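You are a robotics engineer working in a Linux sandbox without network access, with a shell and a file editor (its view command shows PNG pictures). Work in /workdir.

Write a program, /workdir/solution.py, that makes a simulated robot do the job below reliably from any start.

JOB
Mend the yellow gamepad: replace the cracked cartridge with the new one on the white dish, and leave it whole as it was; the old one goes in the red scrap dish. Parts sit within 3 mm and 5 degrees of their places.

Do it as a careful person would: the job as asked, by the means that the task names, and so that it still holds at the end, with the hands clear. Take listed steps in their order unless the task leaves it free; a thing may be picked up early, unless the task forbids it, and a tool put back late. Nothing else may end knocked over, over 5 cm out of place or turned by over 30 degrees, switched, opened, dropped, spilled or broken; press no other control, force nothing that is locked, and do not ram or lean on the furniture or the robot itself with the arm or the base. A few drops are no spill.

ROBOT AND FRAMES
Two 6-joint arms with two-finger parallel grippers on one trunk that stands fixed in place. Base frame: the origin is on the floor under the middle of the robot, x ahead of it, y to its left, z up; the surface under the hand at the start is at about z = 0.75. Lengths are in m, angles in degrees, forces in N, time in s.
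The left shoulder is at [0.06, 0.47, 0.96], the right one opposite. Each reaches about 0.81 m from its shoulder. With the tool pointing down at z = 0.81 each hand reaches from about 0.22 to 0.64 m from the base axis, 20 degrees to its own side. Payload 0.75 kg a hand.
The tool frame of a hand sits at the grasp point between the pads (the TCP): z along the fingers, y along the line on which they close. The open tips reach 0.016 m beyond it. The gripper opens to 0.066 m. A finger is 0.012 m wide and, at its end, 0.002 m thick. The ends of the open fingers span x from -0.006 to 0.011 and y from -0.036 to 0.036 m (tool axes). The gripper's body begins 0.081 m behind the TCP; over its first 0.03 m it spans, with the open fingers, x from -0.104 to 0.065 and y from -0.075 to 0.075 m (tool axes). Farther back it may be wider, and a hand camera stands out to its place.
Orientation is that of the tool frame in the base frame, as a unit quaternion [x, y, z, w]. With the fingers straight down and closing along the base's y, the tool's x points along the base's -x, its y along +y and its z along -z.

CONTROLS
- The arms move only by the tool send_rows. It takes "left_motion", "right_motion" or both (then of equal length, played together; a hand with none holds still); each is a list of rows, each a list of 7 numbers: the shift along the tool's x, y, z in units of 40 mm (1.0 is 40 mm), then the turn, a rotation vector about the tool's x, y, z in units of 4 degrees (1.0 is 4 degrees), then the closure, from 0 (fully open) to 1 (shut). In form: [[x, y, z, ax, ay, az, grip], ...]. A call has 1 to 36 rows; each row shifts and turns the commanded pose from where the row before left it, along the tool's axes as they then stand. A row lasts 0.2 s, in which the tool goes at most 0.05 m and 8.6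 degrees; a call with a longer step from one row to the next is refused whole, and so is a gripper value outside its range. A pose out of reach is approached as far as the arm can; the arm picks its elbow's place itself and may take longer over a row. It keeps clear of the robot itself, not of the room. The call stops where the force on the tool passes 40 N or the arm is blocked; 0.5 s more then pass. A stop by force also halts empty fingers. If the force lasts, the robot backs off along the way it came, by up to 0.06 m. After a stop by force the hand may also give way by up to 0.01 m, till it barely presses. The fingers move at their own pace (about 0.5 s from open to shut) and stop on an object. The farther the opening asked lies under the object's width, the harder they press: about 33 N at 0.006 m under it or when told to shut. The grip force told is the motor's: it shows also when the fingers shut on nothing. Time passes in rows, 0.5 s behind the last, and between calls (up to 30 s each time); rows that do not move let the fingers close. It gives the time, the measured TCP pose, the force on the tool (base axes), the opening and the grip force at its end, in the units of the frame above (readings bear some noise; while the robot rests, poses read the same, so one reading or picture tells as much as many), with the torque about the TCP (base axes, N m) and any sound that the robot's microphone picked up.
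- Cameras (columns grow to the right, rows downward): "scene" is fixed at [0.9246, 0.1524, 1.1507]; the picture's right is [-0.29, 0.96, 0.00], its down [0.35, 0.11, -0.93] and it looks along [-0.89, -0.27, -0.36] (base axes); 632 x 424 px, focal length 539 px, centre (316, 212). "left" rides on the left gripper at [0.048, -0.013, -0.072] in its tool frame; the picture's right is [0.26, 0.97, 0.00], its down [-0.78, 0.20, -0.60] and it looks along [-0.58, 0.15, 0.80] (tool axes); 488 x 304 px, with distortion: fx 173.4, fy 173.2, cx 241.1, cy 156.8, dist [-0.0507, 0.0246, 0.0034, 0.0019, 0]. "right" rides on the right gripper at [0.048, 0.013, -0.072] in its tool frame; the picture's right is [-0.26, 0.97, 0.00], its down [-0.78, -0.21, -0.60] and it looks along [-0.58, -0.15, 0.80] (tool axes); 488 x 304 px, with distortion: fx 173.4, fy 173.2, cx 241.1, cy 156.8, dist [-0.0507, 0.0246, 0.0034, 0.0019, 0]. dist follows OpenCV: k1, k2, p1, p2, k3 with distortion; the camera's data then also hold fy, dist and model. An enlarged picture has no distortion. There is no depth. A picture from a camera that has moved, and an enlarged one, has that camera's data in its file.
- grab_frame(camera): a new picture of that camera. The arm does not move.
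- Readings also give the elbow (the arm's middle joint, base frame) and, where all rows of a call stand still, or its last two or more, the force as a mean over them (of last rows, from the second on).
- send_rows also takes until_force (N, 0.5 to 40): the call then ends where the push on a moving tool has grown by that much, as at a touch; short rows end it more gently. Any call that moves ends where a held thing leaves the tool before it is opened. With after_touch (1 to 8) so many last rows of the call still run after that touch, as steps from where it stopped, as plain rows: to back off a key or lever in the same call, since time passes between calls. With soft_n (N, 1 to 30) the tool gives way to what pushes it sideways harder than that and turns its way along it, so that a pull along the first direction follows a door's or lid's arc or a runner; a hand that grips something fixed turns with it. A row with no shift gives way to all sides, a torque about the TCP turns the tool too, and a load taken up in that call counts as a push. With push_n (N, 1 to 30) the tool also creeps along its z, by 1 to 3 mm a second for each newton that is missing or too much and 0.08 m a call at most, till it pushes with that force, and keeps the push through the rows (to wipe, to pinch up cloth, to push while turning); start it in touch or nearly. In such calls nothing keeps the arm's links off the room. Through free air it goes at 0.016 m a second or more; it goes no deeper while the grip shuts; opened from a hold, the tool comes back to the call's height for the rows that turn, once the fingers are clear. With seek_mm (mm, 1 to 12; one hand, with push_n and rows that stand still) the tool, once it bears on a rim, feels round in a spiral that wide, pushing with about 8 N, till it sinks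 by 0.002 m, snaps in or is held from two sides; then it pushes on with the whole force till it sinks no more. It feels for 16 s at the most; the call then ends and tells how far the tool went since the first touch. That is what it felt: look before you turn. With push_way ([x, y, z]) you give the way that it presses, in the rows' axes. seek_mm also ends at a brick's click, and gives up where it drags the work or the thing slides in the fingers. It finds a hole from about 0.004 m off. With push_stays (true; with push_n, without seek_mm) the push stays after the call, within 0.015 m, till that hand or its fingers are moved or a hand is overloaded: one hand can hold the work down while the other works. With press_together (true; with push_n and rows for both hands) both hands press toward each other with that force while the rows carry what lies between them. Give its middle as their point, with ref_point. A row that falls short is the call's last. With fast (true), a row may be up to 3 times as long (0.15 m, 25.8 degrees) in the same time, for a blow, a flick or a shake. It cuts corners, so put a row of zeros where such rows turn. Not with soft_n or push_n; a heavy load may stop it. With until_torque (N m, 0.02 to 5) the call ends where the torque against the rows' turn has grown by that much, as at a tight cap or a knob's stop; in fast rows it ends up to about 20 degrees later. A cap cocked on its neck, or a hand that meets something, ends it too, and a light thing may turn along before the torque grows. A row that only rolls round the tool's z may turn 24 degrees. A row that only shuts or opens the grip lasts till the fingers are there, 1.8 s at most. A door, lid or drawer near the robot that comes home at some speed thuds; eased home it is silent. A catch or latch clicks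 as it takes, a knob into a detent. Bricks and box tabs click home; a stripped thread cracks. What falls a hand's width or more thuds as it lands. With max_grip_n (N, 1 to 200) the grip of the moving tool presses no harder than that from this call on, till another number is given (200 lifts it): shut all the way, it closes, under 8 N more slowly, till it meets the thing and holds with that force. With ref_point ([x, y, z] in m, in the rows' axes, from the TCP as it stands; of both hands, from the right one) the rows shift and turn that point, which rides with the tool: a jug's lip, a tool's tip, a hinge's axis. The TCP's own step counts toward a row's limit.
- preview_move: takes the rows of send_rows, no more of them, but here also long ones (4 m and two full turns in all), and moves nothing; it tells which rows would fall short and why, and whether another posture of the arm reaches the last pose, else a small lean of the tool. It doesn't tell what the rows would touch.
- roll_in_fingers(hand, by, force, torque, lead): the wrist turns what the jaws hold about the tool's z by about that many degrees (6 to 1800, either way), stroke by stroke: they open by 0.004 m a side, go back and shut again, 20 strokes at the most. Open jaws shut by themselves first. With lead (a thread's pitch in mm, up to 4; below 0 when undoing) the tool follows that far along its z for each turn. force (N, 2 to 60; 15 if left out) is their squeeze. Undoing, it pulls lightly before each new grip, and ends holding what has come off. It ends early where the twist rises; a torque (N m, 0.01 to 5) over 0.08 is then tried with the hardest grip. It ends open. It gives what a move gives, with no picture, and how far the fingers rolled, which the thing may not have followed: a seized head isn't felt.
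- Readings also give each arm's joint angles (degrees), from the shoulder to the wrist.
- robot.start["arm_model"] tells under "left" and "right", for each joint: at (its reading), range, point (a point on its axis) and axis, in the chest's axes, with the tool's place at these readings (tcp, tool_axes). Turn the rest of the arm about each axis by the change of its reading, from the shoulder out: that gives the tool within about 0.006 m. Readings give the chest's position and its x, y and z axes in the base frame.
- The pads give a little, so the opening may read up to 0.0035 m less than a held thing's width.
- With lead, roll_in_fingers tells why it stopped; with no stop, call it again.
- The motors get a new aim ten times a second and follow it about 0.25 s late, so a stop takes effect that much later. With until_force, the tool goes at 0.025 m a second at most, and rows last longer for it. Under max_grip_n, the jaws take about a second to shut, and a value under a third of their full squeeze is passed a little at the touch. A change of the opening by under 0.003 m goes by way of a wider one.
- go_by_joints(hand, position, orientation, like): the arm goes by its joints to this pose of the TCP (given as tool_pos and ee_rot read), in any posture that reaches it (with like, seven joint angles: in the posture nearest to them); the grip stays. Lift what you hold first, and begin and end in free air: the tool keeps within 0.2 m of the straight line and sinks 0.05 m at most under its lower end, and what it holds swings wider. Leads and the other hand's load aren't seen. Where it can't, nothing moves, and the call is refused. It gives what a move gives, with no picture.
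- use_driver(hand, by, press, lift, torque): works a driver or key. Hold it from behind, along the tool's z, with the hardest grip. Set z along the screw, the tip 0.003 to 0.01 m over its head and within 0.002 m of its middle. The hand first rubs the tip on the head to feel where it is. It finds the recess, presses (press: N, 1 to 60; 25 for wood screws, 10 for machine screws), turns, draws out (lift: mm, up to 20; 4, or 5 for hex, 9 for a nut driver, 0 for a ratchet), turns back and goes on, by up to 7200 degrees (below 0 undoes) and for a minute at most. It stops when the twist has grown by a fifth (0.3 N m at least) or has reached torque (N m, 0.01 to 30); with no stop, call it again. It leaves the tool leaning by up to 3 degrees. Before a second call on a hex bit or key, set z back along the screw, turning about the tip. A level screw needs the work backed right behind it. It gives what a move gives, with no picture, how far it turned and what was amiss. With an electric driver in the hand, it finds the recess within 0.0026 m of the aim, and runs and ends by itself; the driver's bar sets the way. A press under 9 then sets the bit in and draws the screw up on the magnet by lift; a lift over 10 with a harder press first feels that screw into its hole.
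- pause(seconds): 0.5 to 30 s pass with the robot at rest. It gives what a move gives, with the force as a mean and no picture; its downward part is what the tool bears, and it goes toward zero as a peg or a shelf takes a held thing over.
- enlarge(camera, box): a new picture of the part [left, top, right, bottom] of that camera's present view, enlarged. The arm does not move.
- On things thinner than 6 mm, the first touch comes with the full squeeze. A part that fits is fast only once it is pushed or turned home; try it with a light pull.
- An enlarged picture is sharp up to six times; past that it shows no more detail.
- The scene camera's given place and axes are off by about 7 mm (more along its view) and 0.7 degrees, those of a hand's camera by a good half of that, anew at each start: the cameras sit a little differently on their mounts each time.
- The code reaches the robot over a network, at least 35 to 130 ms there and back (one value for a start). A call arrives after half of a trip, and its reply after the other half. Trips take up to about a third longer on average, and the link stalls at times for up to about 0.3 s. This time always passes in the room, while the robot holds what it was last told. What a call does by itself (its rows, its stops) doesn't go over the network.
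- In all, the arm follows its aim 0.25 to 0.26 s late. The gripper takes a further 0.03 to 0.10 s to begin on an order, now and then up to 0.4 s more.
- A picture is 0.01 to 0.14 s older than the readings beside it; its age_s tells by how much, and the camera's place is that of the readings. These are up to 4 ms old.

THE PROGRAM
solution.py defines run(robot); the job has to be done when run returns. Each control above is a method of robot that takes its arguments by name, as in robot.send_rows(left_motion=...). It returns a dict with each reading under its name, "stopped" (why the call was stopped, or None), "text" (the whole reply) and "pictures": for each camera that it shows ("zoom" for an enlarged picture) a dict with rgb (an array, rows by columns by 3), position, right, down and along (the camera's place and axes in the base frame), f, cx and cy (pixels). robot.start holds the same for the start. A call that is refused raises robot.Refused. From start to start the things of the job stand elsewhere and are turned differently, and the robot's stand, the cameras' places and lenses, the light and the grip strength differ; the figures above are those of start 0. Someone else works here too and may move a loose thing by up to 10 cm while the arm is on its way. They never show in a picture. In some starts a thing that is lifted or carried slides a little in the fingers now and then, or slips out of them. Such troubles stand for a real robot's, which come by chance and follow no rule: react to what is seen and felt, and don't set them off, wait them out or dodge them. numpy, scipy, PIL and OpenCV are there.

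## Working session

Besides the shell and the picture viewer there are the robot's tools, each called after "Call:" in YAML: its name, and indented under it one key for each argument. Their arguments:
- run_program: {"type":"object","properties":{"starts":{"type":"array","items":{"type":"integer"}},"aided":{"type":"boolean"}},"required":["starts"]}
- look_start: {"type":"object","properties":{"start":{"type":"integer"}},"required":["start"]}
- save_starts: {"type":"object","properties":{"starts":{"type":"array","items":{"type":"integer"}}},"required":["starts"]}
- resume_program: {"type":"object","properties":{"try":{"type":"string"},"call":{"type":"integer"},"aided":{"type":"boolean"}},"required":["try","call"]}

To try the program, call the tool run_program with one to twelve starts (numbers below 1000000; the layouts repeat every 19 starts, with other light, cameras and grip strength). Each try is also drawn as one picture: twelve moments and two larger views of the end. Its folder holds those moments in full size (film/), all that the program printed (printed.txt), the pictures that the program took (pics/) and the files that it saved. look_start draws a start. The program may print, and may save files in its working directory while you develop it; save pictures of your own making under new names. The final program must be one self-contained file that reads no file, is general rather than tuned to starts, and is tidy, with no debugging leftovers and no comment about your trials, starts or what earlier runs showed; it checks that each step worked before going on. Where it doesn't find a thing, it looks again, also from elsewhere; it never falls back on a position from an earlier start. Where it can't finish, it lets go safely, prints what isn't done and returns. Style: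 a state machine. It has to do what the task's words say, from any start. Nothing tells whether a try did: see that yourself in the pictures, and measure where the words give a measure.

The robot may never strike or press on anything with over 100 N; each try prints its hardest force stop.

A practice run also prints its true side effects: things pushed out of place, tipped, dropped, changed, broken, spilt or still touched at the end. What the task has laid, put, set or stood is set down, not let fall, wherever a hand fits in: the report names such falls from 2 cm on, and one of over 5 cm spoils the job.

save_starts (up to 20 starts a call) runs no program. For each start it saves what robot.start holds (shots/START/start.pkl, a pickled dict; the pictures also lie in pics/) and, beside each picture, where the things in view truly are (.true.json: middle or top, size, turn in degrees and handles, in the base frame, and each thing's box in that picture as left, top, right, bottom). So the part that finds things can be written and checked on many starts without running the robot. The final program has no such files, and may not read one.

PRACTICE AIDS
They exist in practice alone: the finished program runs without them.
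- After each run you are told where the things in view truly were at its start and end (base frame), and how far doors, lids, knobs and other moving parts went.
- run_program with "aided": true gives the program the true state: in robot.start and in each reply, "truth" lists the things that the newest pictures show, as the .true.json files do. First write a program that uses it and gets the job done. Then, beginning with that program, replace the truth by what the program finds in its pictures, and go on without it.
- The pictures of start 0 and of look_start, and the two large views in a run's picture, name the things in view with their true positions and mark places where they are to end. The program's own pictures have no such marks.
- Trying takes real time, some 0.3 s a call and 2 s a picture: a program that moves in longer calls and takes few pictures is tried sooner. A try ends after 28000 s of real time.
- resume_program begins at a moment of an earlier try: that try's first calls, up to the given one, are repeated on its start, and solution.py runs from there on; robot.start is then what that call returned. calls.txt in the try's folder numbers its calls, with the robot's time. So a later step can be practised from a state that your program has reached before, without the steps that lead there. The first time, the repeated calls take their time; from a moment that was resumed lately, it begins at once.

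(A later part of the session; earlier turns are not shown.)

View /workdir/tmp/a.png

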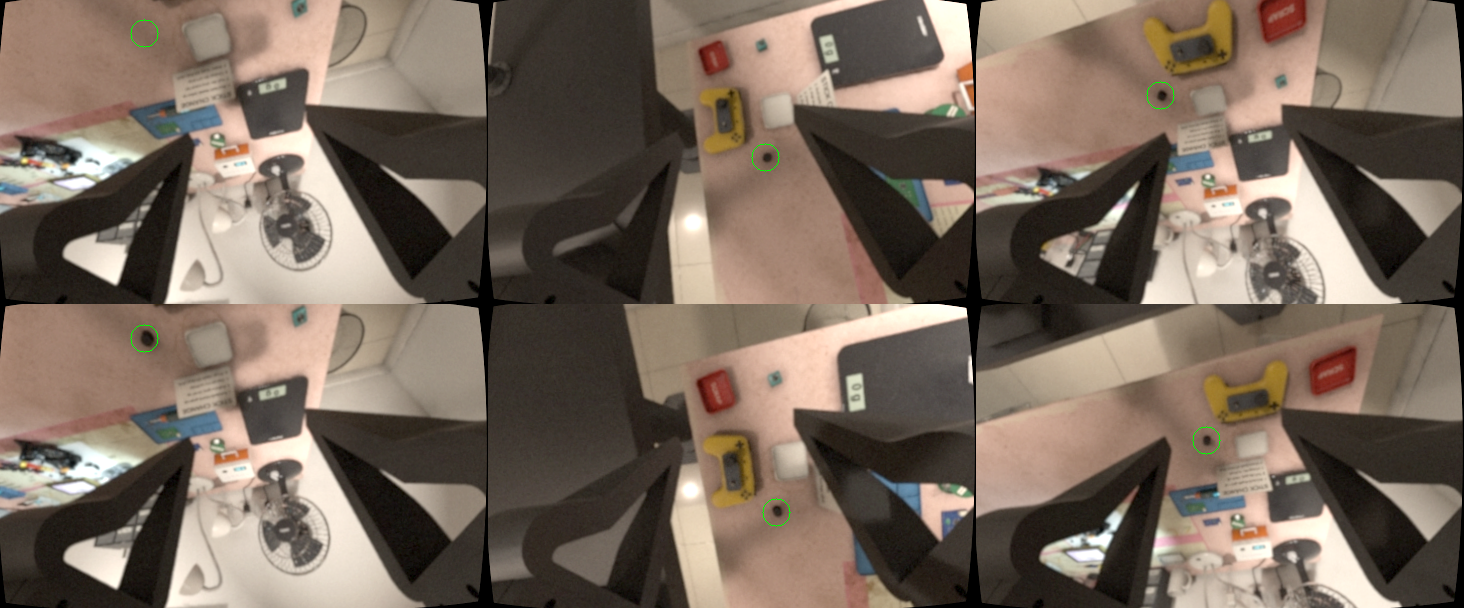

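```bash
cd /workdir && ls && wc -l src/*.py && cat src/a_geom.py src/b_arm.py
```

```text
__pycache__
base0.py
dev.py
devfit.py
kin.py
lib.sh
mk.sh
old
pics
runs
shots
solution.py
src
start0
t1.py
t10.py
t11.py
t12.py
t2.py
t3.py
t4.py
t5.py
t6.py
t7.py
t8.py
t9.py
tile.py
tmp
vf.py
vw.py
vz.py
  114 src/a_geom.py
  219 src/b_arm.py
  235 src/c_fit.py
  161 src/d_shapes.py
  178 src/e_hand.py
   48 src/f_plan.py
  543 src/g_job.py
   64 src/x_dev.py
 1562 total
"""Mends the yellow gamepad: grips and cover off, cracked cartridge to the scrap dish, new one in, all snapped back.

The arms' readings are too rough for this, so every grasp and every fit is steered by the hand cameras: the parts'
shapes are laid on the edges in enlarged pictures. Poses are 4 x 4 matrices; a hand's pose is that of the point
between its fingertips, and a thing's pose that of the middle of its foot.
"""
from enum import Enum, auto

import cv2
import numpy as np
from scipy import ndimage
from scipy.interpolate import CubicSpline

MM = 0.001
DEG = np.pi / 180
UP = np.array([0.0, 0.0, 1.0])
TABLE_Z = 0.75


class Trouble(Exception):
    """A step did not work out."""


class Moved(Trouble):
    """A thing was found again, but elsewhere."""


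# ---------------------------------------------------------------- geometry

def unit(v):
    v = np.asarray(v, float)
    return v / np.maximum(np.linalg.norm(v, axis=-1, keepdims=True), 1e-12)


def rotation(vector):
    return cv2.Rodrigues(np.asarray(vector, float))[0]


def turn_of(matrix):
    """Rotation vector of a rotation matrix, exact also for tiny angles."""
    m = matrix[:3, :3]
    v = np.array([m[2, 1] - m[1, 2], m[0, 2] - m[2, 0], m[1, 0] - m[0, 1]]) / 2
    sine, cosine = np.linalg.norm(v), (np.trace(m) - 1) / 2
    if sine < 1e-4:
        return v if cosine > 0 else cv2.Rodrigues(np.ascontiguousarray(m))[0].ravel()
    return v * np.arctan2(sine, cosine) / sine


def pose(position=(0, 0, 0), matrix=None):
    t = np.eye(4)
    t[:3, 3] = position
    if matrix is not None:
        t[:3, :3] = matrix
    return t


ON_TABLE = pose(UP * TABLE_Z)


def flat_pose(x, y, z, yaw):
    return pose((x, y, z), rotation([0, 0, yaw]))


def inverse(t):
    return pose(-t[:3, :3].T @ t[:3, 3], t[:3, :3].T)


def apply(t, points):
    return np.asarray(points, float) @ t[:3, :3].T + t[:3, 3]


def shifted(t, shift):
    return pose(t[:3, 3] + shift, t[:3, :3])


def gap_between(a, b):
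    """Shift and turn (base axes) that take pose a to pose b."""
    return np.r_[b[:3, 3] - a[:3, 3], turn_of(b[:3, :3] @ a[:3, :3].T)]


def stepped(t, step):
    return pose(t[:3, 3] + step[:3], rotation(step[3:]) @ t[:3, :3])


def raised(t, height):
    return shifted(t, UP * height)


def yaw_of(t):
    return np.arctan2(t[..., 1, 0], t[..., 0, 0])


def size_of(vectors):
    return np.linalg.norm(vectors, axis=-1)


def wrapped(angle, period=2 * np.pi):
    return (angle + period / 2) % period - period / 2


def from_quaternion(q):
    q = unit(q) * (1 if q[3] >= 0 else -1)
    return rotation(unit(q[:3]) * 2 * np.arctan2(np.linalg.norm(q[:3]), q[3]))


def to_quaternion(t):
    v = turn_of(t)
    angle = np.linalg.norm(v)
    return [*(unit(v) * np.sin(angle / 2)), np.cos(angle / 2)]


def tool_axes(heading, lean):
    """Tool pointing down, its x toward the heading, the wrist leaning away from the heading."""
    return rotation([0, 0, heading]) @ rotation([0, -lean, 0]) @ np.diag([1.0, -1.0, -1.0])


# ---------------------------------------------------------------- arms

TIP = np.array([2.5, 0.0, 16.0]) * MM      # the point between the fingertips, in the tool frame
FULL_GAP = 0.066


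class Chain:
    """Kinematics of one arm, in the base frame."""

    JOINTS = [0, 1, 3, 4, 5, 6]

    def __init__(self, model, chest):
        self.zero = np.radians(model["at"])[self.JOINTS]
        self.limits = np.radians(model["range"])[self.JOINTS]
        self.points = np.array(model["point"])[self.JOINTS] + chest
        self.axes = unit(np.array(model["axis"])[self.JOINTS])
        u, _, vt = np.linalg.svd(np.array(model["tool_axes"]).T)
        self.tip = pose(np.array(model["tcp"]) + chest, u @ vt) @ pose(TIP)
        self.shoulder = self.points[1]
        self.wrist = apply(inverse(self.tip), self.points[4])

    def forward(self, q):
        """The hand's pose and the Jacobian."""
        t, points, axes = np.eye(4), [], []
        for point, axis, angle in zip(self.points, self.axes, q - self.zero):
            points.append(apply(t, point))
            axes.append(t[:3, :3] @ axis)
            r = rotation(axis * angle)
            t = t @ pose(point - r @ point, r)
        t = t @ self.tip
        return t, np.c_[np.cross(axes, t[:3, 3] - np.array(points)), axes].T

    def solve(self, goal, q):
        """Joint angles for a pose, found from a posture near it, or None."""
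        q = np.array(q)
        for _ in range(30):
            t, jacobian = self.forward(q)
            error = gap_between(t, goal)
            if np.abs(error).max() < 1e-5:
                return q
            step = np.linalg.solve(jacobian.T @ jacobian + 1e-6 * np.eye(6), jacobian.T @ error)
            q += step * min(1.0, 0.4 / np.abs(step).max())
        return None

    def posture(self, goal, margin=0.0):
        """Joint angles for a pose with the elbow up and the wrist unflipped, or None."""
        wrist, known = self.stretch(goal), self.stretch(self.tip)
        if size_of(wrist) > 0.595:
            return None
        q = self.zero.copy()
        swing = wrapped(np.arctan2(wrist[1], wrist[0]) - np.arctan2(known[1], known[0]))
        q[0] += swing * self.axes[0, 2]
        q[5] += wrapped(yaw_of(goal) - yaw_of(self.tip) - swing) * np.sign(self.axes[5, 2])
        q = self.solve(goal, q)
        if q is None:
            return None
        q[5] = wrapped(q[5])
        return q if q[4] > 0.2 and self.allows(q, margin) else None

    def allows(self, q, margin=0.0):
        return bool(np.all((q >= self.limits[:, 0] + margin) & (q <= self.limits[:, 1] - margin)))

    def stretch(self, poses):
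        """The way from the shoulder to the wrist."""
        return poses[..., :3, :3] @ self.wrist + poses[..., :3, 3] - self.shoulder


class Arm:
    """Moves one arm, leading each joint by its sag and its friction; twist and offset correct its readings."""

    SCATTER = np.radians([0.08, 0.1, 0.12, 0.2, 0.2, 0.2])
    ROW_TURNS = np.array([0.07, 0.07, 0.07, 0.12, 0.1, 0.13])

    def __init__(self, robot, side, heard):
        self.robot, self.side, self.heard = robot, side, heard
        self.chain = Chain(robot.start["arm_model"][side], np.array(robot.start["chest position"]))
        self.sag = np.radians([0, -1.0, -0.2, 0, -0.15, 0])
        self.friction = np.radians([0.2, 0.7, 0.48, 0.22, 0.3, 0.27])
        self.doubt = np.array([np.diag([0.6 * f, 0.3 * f]) ** 2 for f in self.friction])
        self.twist, self.offset = np.eye(3), np.zeros(3)
        self.closure = 0.0
        self.note(robot.start)
        self.command, self.aligned = self.slack(), False

    @property
    def pose(self):
        return self.corrected(self.reading)

    def corrected(self, t):
        return pose(t[:3, 3] + self.offset, self.twist @ t[:3, :3])

    def as_read(self, t):
        return pose(t[:3, 3] - self.offset, self.twist.T @ t[:3, :3])

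    def anchor(self, seen, known):
        """Corrects the readings so that a thing seen at one pose comes out at the other."""
        true = known @ inverse(seen) @ self.pose
        self.twist, self.offset = true[:3, :3] @ self.reading[:3, :3].T, true[:3, 3] - self.reading[:3, 3]

    def slack(self):
        """The command under which the arm stays where it is and presses on nothing."""
        return self.chain.forward(self.q + self.sag)[0]

    def note(self, reply):
        """Takes the readings and the sounds of a reply."""
        side = self.side
        read = pose(reply[side + "_tool_pos"], from_quaternion(np.array(reply[side + "_ee_rot"]))) @ pose(TIP)
        told = np.radians(reply[side + "_joint angles"])[Chain.JOINTS]
        t, jacobian = self.chain.forward(told)
        scatter = np.repeat([0.04 * MM, 8e-4], 3)
        rows = np.r_[jacobian / scatter[:, None], np.eye(6) / 5e-4]
        self.q = told + np.linalg.lstsq(rows, np.r_[gap_between(t, read) / scatter, np.zeros(6)], rcond=None)[0]
        self.reading = self.chain.forward(self.q)[0]
        self.gap = reply[side + "_finger_gap"]
        self.force = np.array(reply[side + "_contact_force"])
        self.heard += [line[7:] for line in reply["text"].split("\n") if line.startswith("heard: ")]

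    def send(self, commands):
        """Plays commanded poses, one a row."""
        rows = []
        for goal in commands:
            way = gap_between(self.command, goal)
            count = int(max(size_of(way[:3]) / 0.045, size_of(way[3:]) / 0.145)) + 1
            for part in [stepped(self.command, way * (k + 1) / count) for k in range(count)]:
                step = pose(TIP) @ inverse(self.command) @ part @ pose(-TIP)
                rows.append([*(step[:3, 3] / 0.04), *(turn_of(step) / (4 * DEG)), self.closure])
                self.command = part
        for first in range(0, len(rows), 36):
            reply = self.robot.send_rows(**{self.side + "_motion": np.array(rows[first:first + 36]).tolist()})
            self.note(reply)
            if reply["stopped"]:
                self.command, self.aligned = self.slack(), False
                raise Trouble("the %s arm stopped: %s" % (self.side, reply["stopped"]))

    def align(self):
        """Makes the commanded pose known exactly, as it is not at first and after a stop; for free air."""
        goal = self.slack()
        tool = goal @ pose(-TIP)
        self.note(self.robot.go_by_joints(hand=self.side, position=tool[:3, 3].tolist(),
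                                          orientation=[float(v) for v in to_quaternion(tool)]))
        self.command, self.aligned = goal, True

    def relax(self):
        self.send([self.slack()])

    def open_to(self, gap):
        self.closure = float(np.clip(1 - gap / FULL_GAP, 0, 1))
        self.send([self.command])

    def follow(self, poses, speed, free=True):
        """Passes through poses, each joint led by its friction; at the end the lead is taken off."""
        path, times = [self.q], [0.0]
        for last, goal in zip([self.pose, *poses], poses):
            q = self.chain.solve(self.as_read(goal), path[-1])
            if q is None or not self.chain.allows(q):
                raise Trouble("a pose is out of the %s arm's reach" % self.side)
            rows = max(size_of(goal[:3, 3] - last[:3, 3]) / (0.2 * speed), *(np.abs(q - path[-1]) / self.ROW_TURNS))
            path.append(q)
            times.append(times[-1] + rows + 1e-6)
        ticks = np.linspace(0, times[-1], int(times[-1]) + 2)
        path = np.array([np.interp(ticks, times, joint) for joint in np.transpose(path)]).T
        sense = np.clip(np.diff(path, axis=0) / (0.02 * DEG), -1, 1)
        aims = [path[0] + sense[0] * self.friction, *(path[1:] + sense * self.friction)]
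        self.send([self.chain.forward(q + self.sag)[0] for q in [*aims, aims[-1], path[-1]]])
        if free:
            self.learn(path, sense[-1])

    def move(self, goal, speed=0.06, free=True):
        """Goes straight to a pose nearby."""
        way = gap_between(self.pose, goal)
        count = int(size_of(way[:3]) / 0.008) + 1
        self.follow([stepped(self.pose, way * (k + 1) / count) for k in range(count)], speed, free)

    def settle(self, goal, tolerance):
        """Goes to a pose again and again, till it is there."""
        for _ in range(6):
            if np.abs(gap_between(self.pose, goal)[:3]).max() < tolerance:
                return
            self.move(goal, 0.05)
        if np.abs(gap_between(self.pose, goal)[:3]).max() > 2.5 * tolerance:
            raise Trouble("the %s arm does not get to its place" % self.side)

    def touch_down(self, goal):
        """Sinks step by step till it bears on something, which is to be at about this pose."""
        self.move(raised(goal, 9 * MM), 0.04)
        idle = self.force[2]
        for height in np.arange(3, -19, -3) * MM:
            self.move(raised(goal, height), 0.02, free=False)
            lag, push = self.pose[2, 3] - goal[2, 3] - height, self.force[2] - idle
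            if lag > 4 * MM or (lag > 1.5 * MM and push > 3):
                break
        else:
            raise Trouble("the %s hand finds nothing to bear on" % self.side)
        if self.pose[2, 3] - goal[2, 3] > 10 * MM:
            raise Trouble("something is in the %s hand's way" % self.side)

    def route(self, goal):
        """Poses on the way to a far goal: the tip goes straight, and the hand turns as when all joints turn evenly."""
        q = self.chain.posture(self.as_read(goal))
        if q is None:
            raise Trouble("a pose is out of the %s arm's reach" % self.side)
        count = int(max(size_of(goal[:3, 3] - self.pose[:3, 3]) / 0.008, np.abs(q - self.q).max() / 0.06)) + 2
        poses = np.array([self.corrected(self.chain.forward(p)[0]) for p in np.linspace(self.q, q, count)])
        poses[:, :3, 3] = np.linspace(self.pose[:3, 3], goal[:3, 3], count)
        return poses

    def learn(self, path, sense):
        """Improves sag and friction by where a move through free air came to rest."""
        drift = 0.4 * size_of((path[-1] - path[0])[:3]) * self.friction
        self.doubt[:, 0, 0] += drift ** 2 + (0.01 * DEG) ** 2
        for j, short in enumerate(path[-1] - self.q):
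            if abs(sense[j]) == 1:
                row = np.array([1, sense[j]])
                gain = self.doubt[j] @ row / (row @ self.doubt[j] @ row + self.SCATTER[j] ** 2)
                self.doubt[j] -= np.outer(gain, row @ self.doubt[j])
                self.sag[j] += gain[0] * short
                self.friction[j] = max(self.friction[j] + gain[1] * short, 0.0)
```

```bash
cd /workdir && cat src/c_fit.py src/d_shapes.py
```

```text
# ---------------------------------------------------------------- fitting shapes to pictures

# What a material looks like: log brightness, red against green, yellow against blue.
LOOKS = {
    "table": (5.7, 0.13, 0.11), "yellow": (5.6, 0.14, 0.39), "grey": (4.9, 0.00, -0.01),
    "black": (4.3, 0.04, 0.06), "teal": (5.0, -0.35, -0.13), "brown": (5.0, 0.14, 0.26),
    "metal": (5.6, 0.04, 0.07), "red": (5.0, 0.60, 0.33), "white": (6.0, 0.03, 0.06),
    "shade": (4.9, 0.14, 0.39), "steel": (5.3, 0.04, 0.05),
}
LOOK_SCATTER = np.array([0.30, 0.035, 0.035])


def looks_of(rgb):
    red, green, blue = np.moveaxis(np.asarray(rgb, np.float32), -1, 0)
    total = red + green + blue + 8
    return np.stack([np.log(total), (red - green) / total, (red + green - 2 * blue) / (2 * total)], -1)


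class View:
    """A picture without distortion, and where its camera is told to be."""

    def __init__(self, picture):
        self.rgb = np.asarray(picture["rgb"], np.float32)
        self.f, self.centre = picture["f"], np.array([picture["cx"], picture["cy"]])
        u, _, vt = np.linalg.svd(np.c_[picture["right"], picture["down"], picture["along"]])
        self.told = pose(picture["position"], u @ vt)
        self.size = np.array(self.rgb.shape[1::-1])
        if "dist" in picture:
            lens = np.array([[self.f, 0, self.centre[0]], [0, picture["fy"], self.centre[1]], [0, 0, 1]])
            plain = np.array([[self.f, 0, self.centre[0]], [0, self.f, self.centre[1]], [0, 0, 1]])
            self.rgb = cv2.undistort(self.rgb, lens, np.array(picture["dist"], float), None, plain)
        self.looks = looks_of(cv2.GaussianBlur(self.rgb, (0, 0), 0.8))

    def pixels(self, points):
        """Where points in the camera's frame show."""
        return self.centre + self.f * points[..., :2] / np.maximum(points[..., 2:], 0.005)

    def rays(self, pixels):
        flat = (np.asarray(pixels, float) - self.centre) / self.f
        return np.concatenate([flat, np.ones_like(flat[..., :1])], -1)

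    def holds(self, pixels, margin=0):
        return ((pixels >= margin) & (pixels <= self.size - 1 - margin)).all(-1)


def sampled(image, pixels):
    pixels = np.asarray(pixels, np.float32)
    return cv2.remap(image, pixels[..., 0], pixels[..., 1], cv2.INTER_LINEAR, borderMode=cv2.BORDER_REPLICATE)


class Solid:
    """A convex piece of one material; trust says how much its outline counts in a fit."""

    def __init__(self, material, points, trust=1.0):
        self.material, self.points, self.trust = material, np.asarray(points) * MM, trust

    def outline(self, t):
        """Its outline's corners, in its own frame, for a pose t in the camera's frame."""
        seen = apply(t, self.points)
        flat = seen[:, :2] / np.maximum(seen[:, 2:], 0.005)
        return self.points[cv2.convexHull(np.float32(flat * 1000), returnPoints=False).ravel()]


class Pillow(Solid):
    """A slab whose edges are rounded, given by the middle line of the upper rounding."""

    def __init__(self, material, line, low, high, radius, trust):
        super().__init__(material, np.c_[line, np.full(len(line), high)], trust)
        self.drop, self.radius = (high - low) * MM, radius * MM
        self.along = unit(np.roll(self.points, -1, 0) - np.roll(self.points, 1, 0))

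    def outline(self, t):
        eye = inverse(t)[:3, 3]
        outward = np.cross(self.along, UP)
        centres = self.points - np.outer(((eye - self.points) * outward).sum(1) > 0, UP * self.drop)
        normals = unit(np.cross(self.along, eye - centres))
        return centres + self.radius * unit(np.cross(self.along, eye - centres - self.radius * normals))


class Edges:
    """Points on the visible outlines of one body, with the change of look expected across each."""

    def __init__(self, view, solids, t, behind=(), ahead=(), spacing=5.0):
        order = [(s, u) for group, u in (*behind, (solids, t), *ahead) for s in group]
        first = sum(len(group) for group, _ in behind)
        labels = np.zeros(view.size[::-1], np.uint8)
        rims = []
        for k, (solid, u) in enumerate(order):
            rims.append(solid.outline(u))
            corners = np.int32(np.clip(view.pixels(apply(u, rims[-1])), -3e4, 3e4) * 16)
            cv2.fillPoly(labels, [corners], k + 1, shift=4)
            if k >= first + len(solids):
                cv2.polylines(labels, [corners], True, k + 1, 5, shift=4)
        looks = np.array([LOOKS["table"]] + [LOOKS[solid.material] for solid, _ in order])
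        parts = []
        for k in range(first, first + len(solids)):
            solid, rim = order[k][0], np.r_[rims[k], rims[k][:1]]
            corners = view.pixels(apply(t, rim))
            run = np.r_[0, np.cumsum(np.linalg.norm(np.diff(corners, axis=0), axis=1))]
            if not solid.trust or not 12 < run[-1] < 2e4:
                continue
            at = np.linspace(0, run[-1], int(max(10, run[-1] / spacing)), endpoint=False)
            scaled = np.c_[rim, np.ones(len(rim))] / np.maximum(apply(t, rim)[:, 2:], 0.005)
            spots = (np.stack([np.interp((at + d) % run[-1], run, c) for c in scaled.T], 1) for d in (0, -1.5, 1.5))
            points, before, after = (spot[:, :3] / spot[:, 3:] for spot in spots)
            pixels = view.pixels(apply(t, points))
            along = view.pixels(apply(t, after)) - view.pixels(apply(t, before))
            normals = unit(along)[:, ::-1] * (1, -1) * np.sign(cv2.contourArea(np.float32(corners), True))
            probes = np.rint(pixels[:, None] + np.array([-1.8, 1.8, 3.5])[:, None] * normals[:, None]).astype(int)
            probes = np.clip(probes, 0, view.size - 1)
            inner, outer, farther = labels[probes[..., 1], probes[..., 0]].T
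            change = looks[k + 1] - looks[outer]
            keep = view.holds(pixels, 4) & (inner == k + 1) & (outer <= k) & (farther == outer)
            keep &= np.abs(change).any(1) & (np.linalg.norm(along, axis=1) > 2.6)
            parts.append([a[keep] for a in (points, pixels, normals, change, np.full(len(at), solid.trust),
                                            np.full(len(at), k - first), np.arange(len(at)))])
        if not parts:
            parts = [[np.zeros((0, n)) for n in (3, 2, 2, 3)] + [np.zeros(0, int)] * 3]
        self.points, self.pixels, self.normals, change, self.trust, self.solid, self.rank = map(np.concatenate, zip(*parts))
        self.filter = change / LOOK_SCATTER ** 2 / np.sum((change / LOOK_SCATTER) ** 2, 1, keepdims=True)
        self.view = view

    def response(self, reach):
        """How much of the expected change shows at each step along the normals."""
        steps = np.arange(-reach - 2, reach + 2.1, 0.5)
        spots = self.pixels[:, None] + steps[:, None] * self.normals[:, None]
        looks = sampled(self.view.looks, spots)
        change = looks[:, :-8] - looks[:, 8:]
        share = np.einsum("nsk,nk->ns", change, self.filter)
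        return steps[4:-4], np.minimum(share, 1.0 + 0.1 * share)

    def search(self, reach):
        """Offsets of the edges found along the normals, and which were found."""
        steps, share = self.response(reach)
        best = np.argmax(share * (1 - 0.3 * (steps / (reach + 1)) ** 2), 1)
        strength, offset = share[np.arange(len(best)), best], steps[best]
        near = np.arange(-3.5, 3.6, 0.5)
        along = self.normals[:, ::-1] * (1, -1)
        for _ in range(2):
            spots = self.pixels[:, None] + (offset[:, None] + near)[..., None] * self.normals[:, None]
            colours = sum(sampled(self.view.rgb, spots + d * along[:, None]) for d in (-1.2, 0, 1.2))
            across = colours[:, :3].mean(1) - colours[:, -3:].mean(1)
            slope = np.maximum(np.einsum("nsk,nk->ns", colours[:, :-2] - colours[:, 2:], across), 0) ** 2 + 1e-9
            offset = offset + (slope * near[1:-1]).sum(1) / slope.sum(1)
        return offset, (strength > 0.3) & (np.abs(offset) < reach + 1)

    def best_shift(self, reach):
        """The shift in the picture that lays the outlines best on edges."""
        stride = max(2, reach // 14)
        grid = np.arange(-reach, reach + 1, stride)
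        shifts = np.stack(np.meshgrid(grid, grid), -1).reshape(-1, 2)
        some = slice(None, None, max(1, len(self.pixels) // 160))
        looks = cv2.GaussianBlur(self.view.looks, (0, 0), stride * 0.6)
        spots = self.pixels[some, None] + shifts
        side = (1.5 + stride) * self.normals[some, None]
        share = np.einsum("nsk,nk->ns", sampled(looks, spots - side) - sampled(looks, spots + side), self.filter[some])
        score = np.sqrt(self.trust[some]) @ np.clip(share, -0.3, 0.8)
        return shifts[np.argmax(score * (1 - 0.15 * (shifts ** 2).sum(1) / reach ** 2))]


class Fit:
    """The pose of a body that lays its outlines on the edges in one or more views.

    Each shot is (view, the camera's pose, solids, bodies behind, bodies ahead); all poses are in one frame.
    The guess counts by its spread: three shifts and three turns about the pivot. Reach is how far off it may be;
    share tells how much of the outlines was found.
    """

    def __init__(self, shots, guess, spread, reach, pivot, start=None):
        self.shots, self.pivot = shots, np.asarray(pivot, float)
        self.prior = np.diag(1 / np.asarray(spread, float) ** 2)
        self.guess = guess @ pose(self.pivot)
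        self.pose = guess if start is None else start
        view, camera = shots[0][:2]
        depth = apply(inverse(camera) @ self.pose, self.pivot)[2]
        self.scale = depth / view.f
        span = int(reach / self.scale)
        if span > 6:
            edges = self.edges(shots[0])
            if len(edges.points):
                shift = np.r_[edges.best_shift(span) * self.scale, 0]
                self.pose = shifted(self.pose, camera[:3, :3] @ shift)
        for pixels in ([min(12, span)] if span > 6 else []) + [6, 4, 3, 2]:
            self.refine(pixels)

    def edges(self, shot):
        view, camera, solids, behind, ahead = shot
        back = inverse(camera)
        return Edges(view, solids, back @ self.pose, *([(s, back @ t) for s, t in bodies] for bodies in (behind, ahead)))

    def refine(self, reach):
        sets = []
        for shot in self.shots:
            edges = self.edges(shot)
            if len(edges.points):
                offset, found = edges.search(reach)
                sets.append((edges, shot[1], edges.pixels + offset[:, None] * edges.normals, found))
        self.sets, self.share, self.count, self.variance = sets, 0.0, 0, np.linalg.inv(self.prior)
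        if not sets:
            return
        trust = np.concatenate([edges.trust for edges, *_ in sets])
        found = np.concatenate([s[3] for s in sets])
        for width in (reach * 0.6, reach * 0.4, max(0.6, reach * 0.25)):
            middle = self.pose @ pose(self.pivot)
            rows, errors = [], []
            for edges, camera, marks, _ in sets:
                points = apply(self.pose, edges.points)
                seen = apply(inverse(camera), points)
                errors.append(((marks - edges.view.pixels(seen)) * edges.normals).sum(1))
                slope = np.c_[edges.normals, -(edges.normals * seen[:, :2]).sum(1) / seen[:, 2]]
                slope = (slope * edges.view.f / seen[:, 2:]) @ camera[:3, :3].T
                rows.append(np.c_[slope, np.cross(points - middle[:3, 3], slope)])
            rows, errors = np.concatenate(rows), np.concatenate(errors)
            weights = found * trust / (1 + (errors / width) ** 2) / 1.5 ** 2
            self.variance = np.linalg.inv((rows.T * weights) @ rows + self.prior)
            step = self.variance @ (rows.T @ (weights * errors) + self.prior @ gap_between(middle, self.guess))
            self.pose = stepped(middle, step) @ pose(-self.pivot)
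        self.errors = errors - rows @ step
        self.good = found & (np.abs(self.errors) < 1.5)
        self.solid = np.concatenate([edges.solid for edges, *_ in sets])
        self.count = int(self.good.sum())
        self.share = float(trust @ self.good / trust.sum())


def fitted(shots, guess, spread, reach, pivot):
    """The best of a wide search and of narrower ones from where it ended."""
    fit = Fit(shots, guess, spread, reach, pivot)
    for again in (reach / 2, 2 * MM):
        if again > 3 * MM and fit.share > 0.8:
            continue
        other = Fit(shots, guess, spread, again, pivot, fit.pose)
        fit = other if other.share >= fit.share - 0.03 else fit
    return fit


# ---------------------------------------------------------------- shapes (mm)

STICK = 22.0           # either stick's distance from the gamepad's middle
SOCKET_FLOOR, PAD_TOP, GRIP_FOOT, SHAFT_TOP = 19.5, 26.5, 37.5, 47.5
DISH_FLOOR = 4.0
PAD_HALF = [[0, -23.9], [14, -23.8], [26.7, -24.8], [33.4, -28.5], [37.8, -38.1], [44.1, -48.9], [56, -53.4],
            [69.4, -49.5], [76.3, -36.1], [74.9, -20], [72, 0], [69.1, 18], [64.7, 30.8], [55.6, 37], [42, 39.4],
            [20, 39.9], [0, 39.8]]


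def ring(x, y, z, radius, count=28):
    angles = np.linspace(0, 2 * np.pi, count, endpoint=False)
    return np.c_[x + radius * np.cos(angles), y + radius * np.sin(angles), np.full(count, z)]


def oblong(x, y, z, half_x, half_y, radius):
    angles = np.linspace(0, np.pi / 2, 6)
    corner = np.c_[half_x - radius + radius * np.cos(angles), half_y - radius + radius * np.sin(angles)]
    flat = np.r_[corner, corner[::-1] * (-1, 1), -corner, corner[::-1] * (1, -1)]
    return np.c_[flat + (x, y), np.full(len(flat), z)]


def prism(material, shape, low, high, trust=1.0):
    return Solid(material, np.r_[shape + (0, 0, low), shape + (0, 0, high)], trust)


def moved(solids, x, z):
    return [Solid(s.material, s.points / MM + (x, 0, z), s.trust) for s in solids]


def finger_solids(gap):
    tip = np.array([[-4.96, -0.06, 0], [4.96, -0.06, 0], [4.96, 1.69, 0], [-4.96, 1.69, 0]])
    root = np.array([[-14.5, 2.59, -26], [11, 2.59, -26], [9.96, 13.45, -26], [-12.5, 13.45, -26]])
    wedge = np.r_[tip, tip + (root - tip) * 76 / 26]
    knee = np.array([[18, 4, -53], [18, 22, -53], [32, 5, -62], [32, 26, -62], [32, 7, -78], [32, 30, -78],
                     [-25, 8, -78], [-25, 30, -78]])
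    return [Solid("black", (points + (0, gap / MM / 2, 0)) * (1, side, 1), trust)
            for side in (1, -1) for points, trust in ((wedge, 1), (knee, 0))]


def hand_points(gap):
    """Points (m) on the fingers, their rail and the housings at both sides: what may run into things."""
    fingers = [(x, side * (gap / MM / 2 + y), z) for side in (1, -1)
               for half, y, z in ((5, 2, 0), (13, 13, -26), (21, 24, -53), (30, 30, -78)) for x in (-half, half)]
    rail = [(x, y, -97) for x in (-38, 38) for y in (-75, -50, 0, 50, 75)]
    housings = [(x, y, z) for x, z in ((-106, -97), (-106, -130), (-75, -97), (63, -90)) for y in (-30, 0, 30)]
    return np.array(fingers + rail + housings) * MM


def pad_outline(count=160):
    half = np.array(PAD_HALF)
    full = np.r_[half, half[-2::-1] * (-1, 1)]
    run = np.r_[0, np.cumsum(size_of(np.diff(full, axis=0)))]
    curve, at = CubicSpline(run, full, bc_type="periodic"), np.linspace(0, run[-1], count, endpoint=False)
    return curve(at), unit(curve(at, 1))[:, ::-1] * (1, -1)


def shell_solids():
    """The gamepad's shell and buttons: origin on the table between the sticks, x toward the four buttons."""
    outline, outward = pad_outline()
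    solids = [Pillow("yellow", outline - 7.84 * outward, 12.3, PAD_TOP - 7.84, 7.84, 0.3)]
    solids += [prism("black", oblong(-51.18, 22.03, 0, *half, 0.5), PAD_TOP, 29.4)
               for half in ((8.88, 2.9), (2.9, 8.88))]
    solids += [prism("grey", ring(51.18 + x, 21.55 + y, 0, 3.63), PAD_TOP, 28.8)
               for x, y in ((7.51, 0), (-7.51, 0), (0, 7.51), (0, -7.51))]
    return solids + [prism("black", oblong(x, 27.76, 0, 3.22, 1.64, 1.3), PAD_TOP, 27.1) for x in (16.05, -16.05)]


def socket_solids():
    """An empty socket with its contacts; origin in the middle of its floor."""
    return [prism("shade", oblong(0, 0, 0, 11.3, 11.3, 0.1), 7.0, 7.0)] + [
        prism("yellow", ring(x, y, 0, 1.36), 0, 0) for x in (-5, 0, 5) for y in (-5, 0, 5)]


def cartridge_solids(material, sunk=0.0):
    square = oblong(0, 0, 0, 11.03, 11.03, 1.5)
    return [prism(material, square, sunk, 14.3, 0.2), prism(material, square, 13.3, 14.3),
            prism("steel", ring(0, 0, 0, 7.47), 14.95, 15.25), prism("black", ring(0, 0, 0, 5.47), 15.25, 15.25),
            prism("steel", ring(0, 0, 0, 2.18), 16.2, 27.5, 0), prism("metal", ring(0, 0, 0, 2.18), 26.5, 27.5, 0.5)]


def cover_solids(hole_trust):
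    side = oblong(0, 0, 0, 38.05, 14.93, 5.85)
    top = np.r_[side + (0, 0, 9.3), side + (0, 0, 10.3), oblong(0, 0, 10.85, 37.5, 14.39, 5.3)]
    return [prism("grey", side, 0, 9.8, 0.2), Solid("grey", top)] + [
        prism("black", ring(x, 0, 0, 6.39), 10.85, 10.85, hole_trust) for x in (-STICK, STICK)]


def grip_solids():
    cap = np.r_[ring(0, 0, 13.0, 9.72), ring(0, 0, 16.4, 9.72), ring(0, 0, 16.8, 9.36)]
    return [prism("black", ring(0, 0, 0, 10.5), 0, 1.1), prism("black", ring(0, 0, 0, 7.5), 1, 13, 0),
            Solid("black", cap)]


def dish_solids():
    wall = oblong(0, 0, 0, 37.5, 32.5, 9)
    return [Solid("red", np.r_[oblong(0, 0, 0, 34.5, 29.5, 6), wall + (0, 0, 4), wall + (0, 0, 15.5)])]


# ---------------------------------------------------------------- things

class Place(Enum):
    PAD = auto()
    TABLE = auto()
    DISH = auto()
    HAND = auto()


class Thing:
    """Something that stands on the table. Period is the turn after which it looks the same; 0 if it is round."""

    def __init__(self, name, solids, colour, outline, height, middle, period, span):
        self.name, self.solids, self.colour, self.period = name, solids, colour, period
        self.outline = np.c_[outline[:, :2], np.zeros(len(outline))] * MM
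        self.height, self.middle, self.span = height * MM, UP * middle * MM, span * MM
        self.pose, self.place = None, Place.TABLE


class Part(Thing):
    """A thing that the fingers take by its width, their tips so far over its foot.

    Its seat is its pose in the gamepad's frame; from the rim's height over the seat on, it is clear of the gamepad.
    """

    def __init__(self, name, shape, width, gap, hold, rim, snaps):
        super().__init__(name, *shape)
        self.width, self.gap, self.hold, self.rim = np.array([width, gap, hold, rim]) * MM
        self.snaps, self.seat, self.stubborn = snaps, None, False

    def seated(self, x, z):
        self.seat, self.place = pose((x * MM, 0, z * MM)), Place.PAD
        return self

    def grasp(self, turn, lean):
        """The hand's pose in the part's frame."""
        return pose(UP * (self.hold + 5 * MM * abs(np.sin(lean))), tool_axes(turn, lean))


def new_pad():
    return Thing("gamepad", shell_solids(), "yellow", pad_outline(40)[0], 30, 30, 2 * np.pi, 180)


def new_dish():
    return Thing("scrap dish", dish_solids(), "red", oblong(0, 0, 0, 37.5, 32.5, 9), 16, 10, np.pi, 150)


def new_grip():
    shape = grip_solids(), "dark", ring(0, 0, 0, 10.5, 12), 17, 10, 0, 65
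    return Part("thumb grip", shape, 21, 17.8, 9.3, SHAFT_TOP - GRIP_FOOT, True)


def new_cover():
    shape = cover_solids(1), "dark", oblong(0, 0, 0, 38, 15, 6), 11, 10, np.pi, 120
    return Part("cover", shape, 30, 28.9, 2.8, SHAFT_TOP - PAD_TOP, True)


def new_cartridge(name, colour):
    shape = cartridge_solids(colour), colour, oblong(0, 0, 0, 11, 11, 1.5), 28, 12, np.pi / 2, 70
    return Part(name, shape, 22, 20.7, 9.3, PAD_TOP - SOCKET_FLOOR, False)
```

```bash
cd /workdir && cat src/e_hand.py src/f_plan.py
```

```text
# ---------------------------------------------------------------- hands

class Hand(Arm):
    """An arm with its camera, and the part that it holds with that part's pose in the hand."""

    def __init__(self, robot, side, heard):
        super().__init__(robot, side, heard)
        self.lens = View(robot.start["pictures"][side])
        self.mount = self.told_mount = inverse(self.reading) @ self.lens.told
        self.calibration = 0.0
        self.part, self.hold = None, None

    @property
    def camera(self):
        return self.pose @ self.mount

    def bodies(self):
        """What the hand's camera always has before it."""
        held = [(self.part.solids, self.pose @ self.hold)] if self.part else []
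        return held + [(finger_solids(self.gap), self.pose)]

    def points(self):
        held = apply(self.hold, self.part.outline) if self.part else np.zeros((0, 3))
        return np.r_[hand_points(self.gap), held]

    def noted(self, picture):
        """A picture as a view; its camera's place is the newest reading of the arm."""
        view = View(picture)
        self.q = self.chain.solve(view.told @ inverse(self.told_mount), self.q)
        self.reading = self.chain.forward(self.q)[0]
        return view

    def picture(self):
        return self.noted(self.robot.grab_frame(camera=self.side)["pictures"][self.side])

    def close_up(self, point, width):
        """An enlarged picture that shows so much round a point."""
        seen, size = apply(inverse(self.camera), point), self.lens.size
        half = size / 2 * np.clip(width / max(seen[2], 0.01) * self.lens.f / size[0], 1 / 6, 1)
        middle = np.clip(self.lens.pixels(seen), half, size - half)
        box = [int(round(v)) for v in (*(middle - half), *(middle + half))]
        return self.noted(self.robot.enlarge(camera=self.side, box=box)["pictures"]["zoom"])

    def calibrate(self):
        """Finds from the fingers' outlines how the camera truly sits on the hand."""
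        shots = []
        for gap in (0.036, 0.060):
            self.open_to(gap)
            view = self.close_up(apply(self.pose, -6 * MM * UP), 0.11)
            shots.append((view, self.told_mount, finger_solids(self.gap), [], []))
        self.open_to(FULL_GAP)
        fit = fitted(shots, np.eye(4), [4 * MM] * 3 + [0.005] * 3, 12 * MM, np.zeros(3))
        if fit.share > self.calibration:
            self.mount, self.calibration = inverse(fit.pose) @ self.told_mount, fit.share

    def levelled(self, seen, known):
        """A seen pose, swung about the fingertips and lifted till it has the tilt and the height of a known one."""
        axis = np.cross(seen[:3, :3] @ known[2, :3], UP)
        swing = pose(self.pose[:3, 3], rotation(unit(axis) * np.arcsin(size_of(axis))))
        level = swing @ shifted(seen, -self.pose[:3, 3])
        return raised(level, known[2, 3] - level[2, 3])


# ---------------------------------------------------------------- the table from above

def pinkness(looks):
    return looks[..., 1] - looks[..., 2] / 1.5


def coloured(looks, colour):
    """Where looks, counted from the table's, are of a colour."""
    light, red, yellow = np.moveaxis(looks, -1, 0)
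    pink = pinkness(looks)
    return {"bare": (pink > -0.018) & (pink < 0.04),
            "yellow": (yellow > 0.12) & (red < 0.1),
            "red": red > 0.16,
            "teal": (pink < -0.06) & (yellow < 0) & (light < 0.05),
            "brown": (pink < -0.03) & (light < -0.3),
            "dark": (pink < -0.015) & (light < -0.6)}[colour]


class Chart:
    """A grid over the work area: where bare table was seen, and what follows from that."""

    CELL, CORNER, SHAPE = 2.5 * MM, np.array([0.05, -0.65]), (300, 480)
    TRUNK_FRONT, TRUNK_TOP = 0.185, 0.075      # of the robot's cross-beam; its top over the table
    CLUTTER, BULK = 0.03, 0.085                # heights taken for small and for large unknown things

    def __init__(self):
        self.places = self.CORNER + self.CELL * np.moveaxis(np.indices(self.SHAPE), 0, -1)
        self.votes = np.zeros(self.SHAPE)
        self.bare = np.zeros(self.SHAPE, bool)
        self.ground = np.zeros(self.SHAPE, np.float32)

    def at(self, grid, points):
        cells = np.rint((points[..., :2] - self.CORNER) / self.CELL).astype(int)
        cells = np.clip(cells, 0, np.array(self.SHAPE) - 1)
        return grid[cells[..., 0], cells[..., 1]]

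    def disc(self, radius):
        return cv2.getStructuringElement(cv2.MORPH_ELLIPSE, (2 * int(round(radius / self.CELL)) + 1,) * 2)

    def footprint(self, thing):
        corners = (apply(thing.pose, thing.outline)[:, :2] - self.CORNER) / self.CELL
        return cv2.fillPoly(np.zeros(self.SHAPE, np.uint8), [np.int32(np.rint(corners[:, ::-1]))], 1)

    def from_above(self, view, camera, ahead, z):
        """The looks of a picture on a level plane, counted from the table's look, and where the plane is in sight."""
        hidden = np.zeros(view.size[::-1], np.uint8)
        for solids, t in ahead:
            for solid in solids:
                corners = view.pixels(apply(inverse(camera) @ t, solid.outline(inverse(camera) @ t)))
                cv2.fillPoly(hidden, [np.int32(np.clip(corners, -3e4, 3e4))], 1)
        pixels = view.pixels(apply(inverse(camera), np.dstack([self.places, np.full(self.SHAPE, z)])))
        seen = view.holds(pixels, 2) & (sampled(cv2.dilate(hidden, np.ones((7, 7))), pixels) == 0)
        looks = cv2.GaussianBlur(sampled(view.looks, pixels), (0, 0), 0.8)
        middle = looks[seen & (np.abs(self.places - (0.42, -0.12)) < (0.17, 0.3)).all(-1)]
        if len(middle) < 200:
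            return looks, np.zeros_like(seen)
        bright = middle[middle[:, 0] > np.percentile(middle[:, 0], 75) - 0.6]
        table = np.median(bright[np.abs(pinkness(bright) - np.percentile(pinkness(bright), 70)) < 0.012], 0)
        return looks - table, seen

    def add(self, view, camera, ahead):
        looks, seen = self.from_above(view, camera, ahead, TABLE_Z)
        looks = cv2.GaussianBlur(looks, (0, 0), 1.0)
        self.votes += (seen & (looks[..., 0] > -0.9)) * np.where(coloured(looks, "bare"), 1, -1)

    def complete(self, things):
        """Takes whatever is on the table and is neither bare nor one of the known things for an obstacle."""
        bare = cv2.morphologyEx(np.uint8(self.votes > 0), cv2.MORPH_CLOSE, self.disc(5 * MM))
        pieces, _ = ndimage.label(cv2.morphologyEx(bare, cv2.MORPH_OPEN, self.disc(5 * MM)))
        if not pieces.any():
            raise Trouble("the table is not in sight")
        self.bare = pieces == np.argmax(np.bincount(pieces[pieces > 0]))
        table = cv2.fillConvexPoly(np.zeros_like(bare), cv2.convexHull(cv2.findNonZero(np.uint8(self.bare))), 1)
        unknown = cv2.erode(np.maximum.accumulate(table), self.disc(10 * MM)) & ~self.bare
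        for thing in things:
            unknown &= cv2.dilate(self.footprint(thing), self.disc(15 * MM)) == 0
        self.ground = np.float32(np.maximum(self.CLUTTER * cv2.morphologyEx(unknown, cv2.MORPH_OPEN, self.disc(7 * MM)),
                                            self.BULK * cv2.morphologyEx(unknown, cv2.MORPH_OPEN, self.disc(45 * MM))))
        self.ground[self.places[..., 0] < self.TRUNK_FRONT] = self.TRUNK_TOP

    def tops(self, things):
        """How high things reach at each place or just beside it."""
        tops = TABLE_Z + self.ground
        for thing in things:
            tops = np.maximum(tops, self.footprint(thing) * np.float32(thing.pose[2, 3] + thing.height))
        return cv2.dilate(tops, self.disc(12 * MM))

    def room(self, things):
        """How far the table is bare round each place."""
        free = self.bare.copy()
        for thing in things:
            free &= self.footprint(thing) == 0
        return ndimage.distance_transform_edt(free) * self.CELL

    def likely_poses(self, view, camera, ahead, thing, allowed):
        """The poses at which a picture shows a patch of the thing's colour and outline, the best first."""
        looks, seen = self.from_above(view, camera, ahead, TABLE_Z + thing.middle[2])
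        alike = np.float32(seen & coloured(looks, thing.colour))
        half = int((size_of(thing.outline).max() + 20 * MM) / self.CELL)
        yaws = np.arange(0, max(thing.period, DEG), 7.5 * DEG)
        scores = []
        for yaw in yaws:
            corners = apply(flat_pose(0, 0, 0, yaw), thing.outline)[:, 1::-1] / self.CELL + half
            inside = cv2.fillPoly(np.zeros((2 * half + 1,) * 2, np.uint8), [np.int32(np.rint(corners))], 1)
            around = cv2.dilate(inside, self.disc(18 * MM)) - cv2.dilate(inside, self.disc(5 * MM))
            scores.append(cv2.filter2D(alike, -1, inside / inside.sum() - around / around.sum()))
        score, best = np.max(scores, 0) * allowed, np.argmax(scores, 0)
        poses = []
        while len(poses) < 3 and score.max() > 0.3:
            cell = np.unravel_index(score.argmax(), self.SHAPE)
            poses.append(flat_pose(*self.places[cell], TABLE_Z, yaws[best[cell]]))
            score[size_of(self.places - self.places[cell]) < half * self.CELL] = 0
        return poses


# ---------------------------------------------------------------- choosing hands and grasps

LEANS = np.radians([20, 28, 35, 10, 0, -15])


def strain(hand, poses, points, chart, tops):
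    """How awkward poses are for a hand: far off, near the end of its roll, or with its points close to things."""
    wrist = hand.chain.stretch(poses)
    stretch = size_of(wrist)
    roll = np.abs(wrapped(yaw_of(poses) - np.arctan2(wrist[..., 1], wrist[..., 0])))
    points = np.einsum("...ij,pj->...pi", poses[..., :3, :3], points) + poses[..., None, :3, 3]
    overlap = np.maximum(chart.at(tops, points) + 6 * MM - points[..., 2], 0)
    cost = (np.maximum(stretch - 0.53, 0) / 0.02) ** 2 + (np.maximum(25 * DEG - roll, 0) / (8 * DEG)) ** 2
    cost += np.minimum(overlap / (4 * MM), 6).sum(-1)
    return np.where((stretch < 0.585) & (roll > 5 * DEG), cost, np.inf)


def reaches(hand, goal):
    return all(hand.chain.posture(hand.as_read(raised(goal, height)), 4 * DEG) is not None for height in (0, 0.06))


def cheapest(options):
    """Of options (cost, choice, [(hand, pose), ...]), the cheapest choice whose poses are all in reach, or None."""
    for cost, choice, stops in sorted(options, key=lambda option: option[0])[:300]:
        if cost < np.inf and all(reaches(hand, goal) for hand, goal in stops):
            return choice
    return None


def turns_of(part):
    """The turns at which a part can be grasped."""
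    return np.arange(0, 2 * np.pi - DEG, part.period or 15 * DEG)


def parking_poses(part, yaw, near, chart, room):
    """Poses on bare table for a part, and what speaks against each."""
    cells = np.argwhere(room[::8, ::8] > 25 * MM) * 8
    turns = np.radians([0, 30, -30, 60, -60, 90, -90, 135, -135, 180])
    poses = np.array([flat_pose(0, 0, TABLE_Z, yaw + turn) for turn in turns])[None].repeat(len(cells), 0)
    poses[..., :2, 3] = chart.places[cells[:, 0], cells[:, 1]][:, None]
    outline = np.einsum("...ij,pj->...pi", poses[..., :3, :3], part.outline) + poses[..., None, :3, 3]
    margin = chart.at(room, outline).min(-1)
    costs = size_of(poses[..., :2, 3] - near[:2]) / 0.06 + np.abs(turns) / (60 * DEG)
    costs += (np.maximum(40 * MM - margin, 0) / (8 * MM)) ** 2
    keep = (margin > 17 * MM) & (size_of(poses[..., :2, 3] - near[:2]) < 0.35)
    return poses[keep], costs[keep]
```

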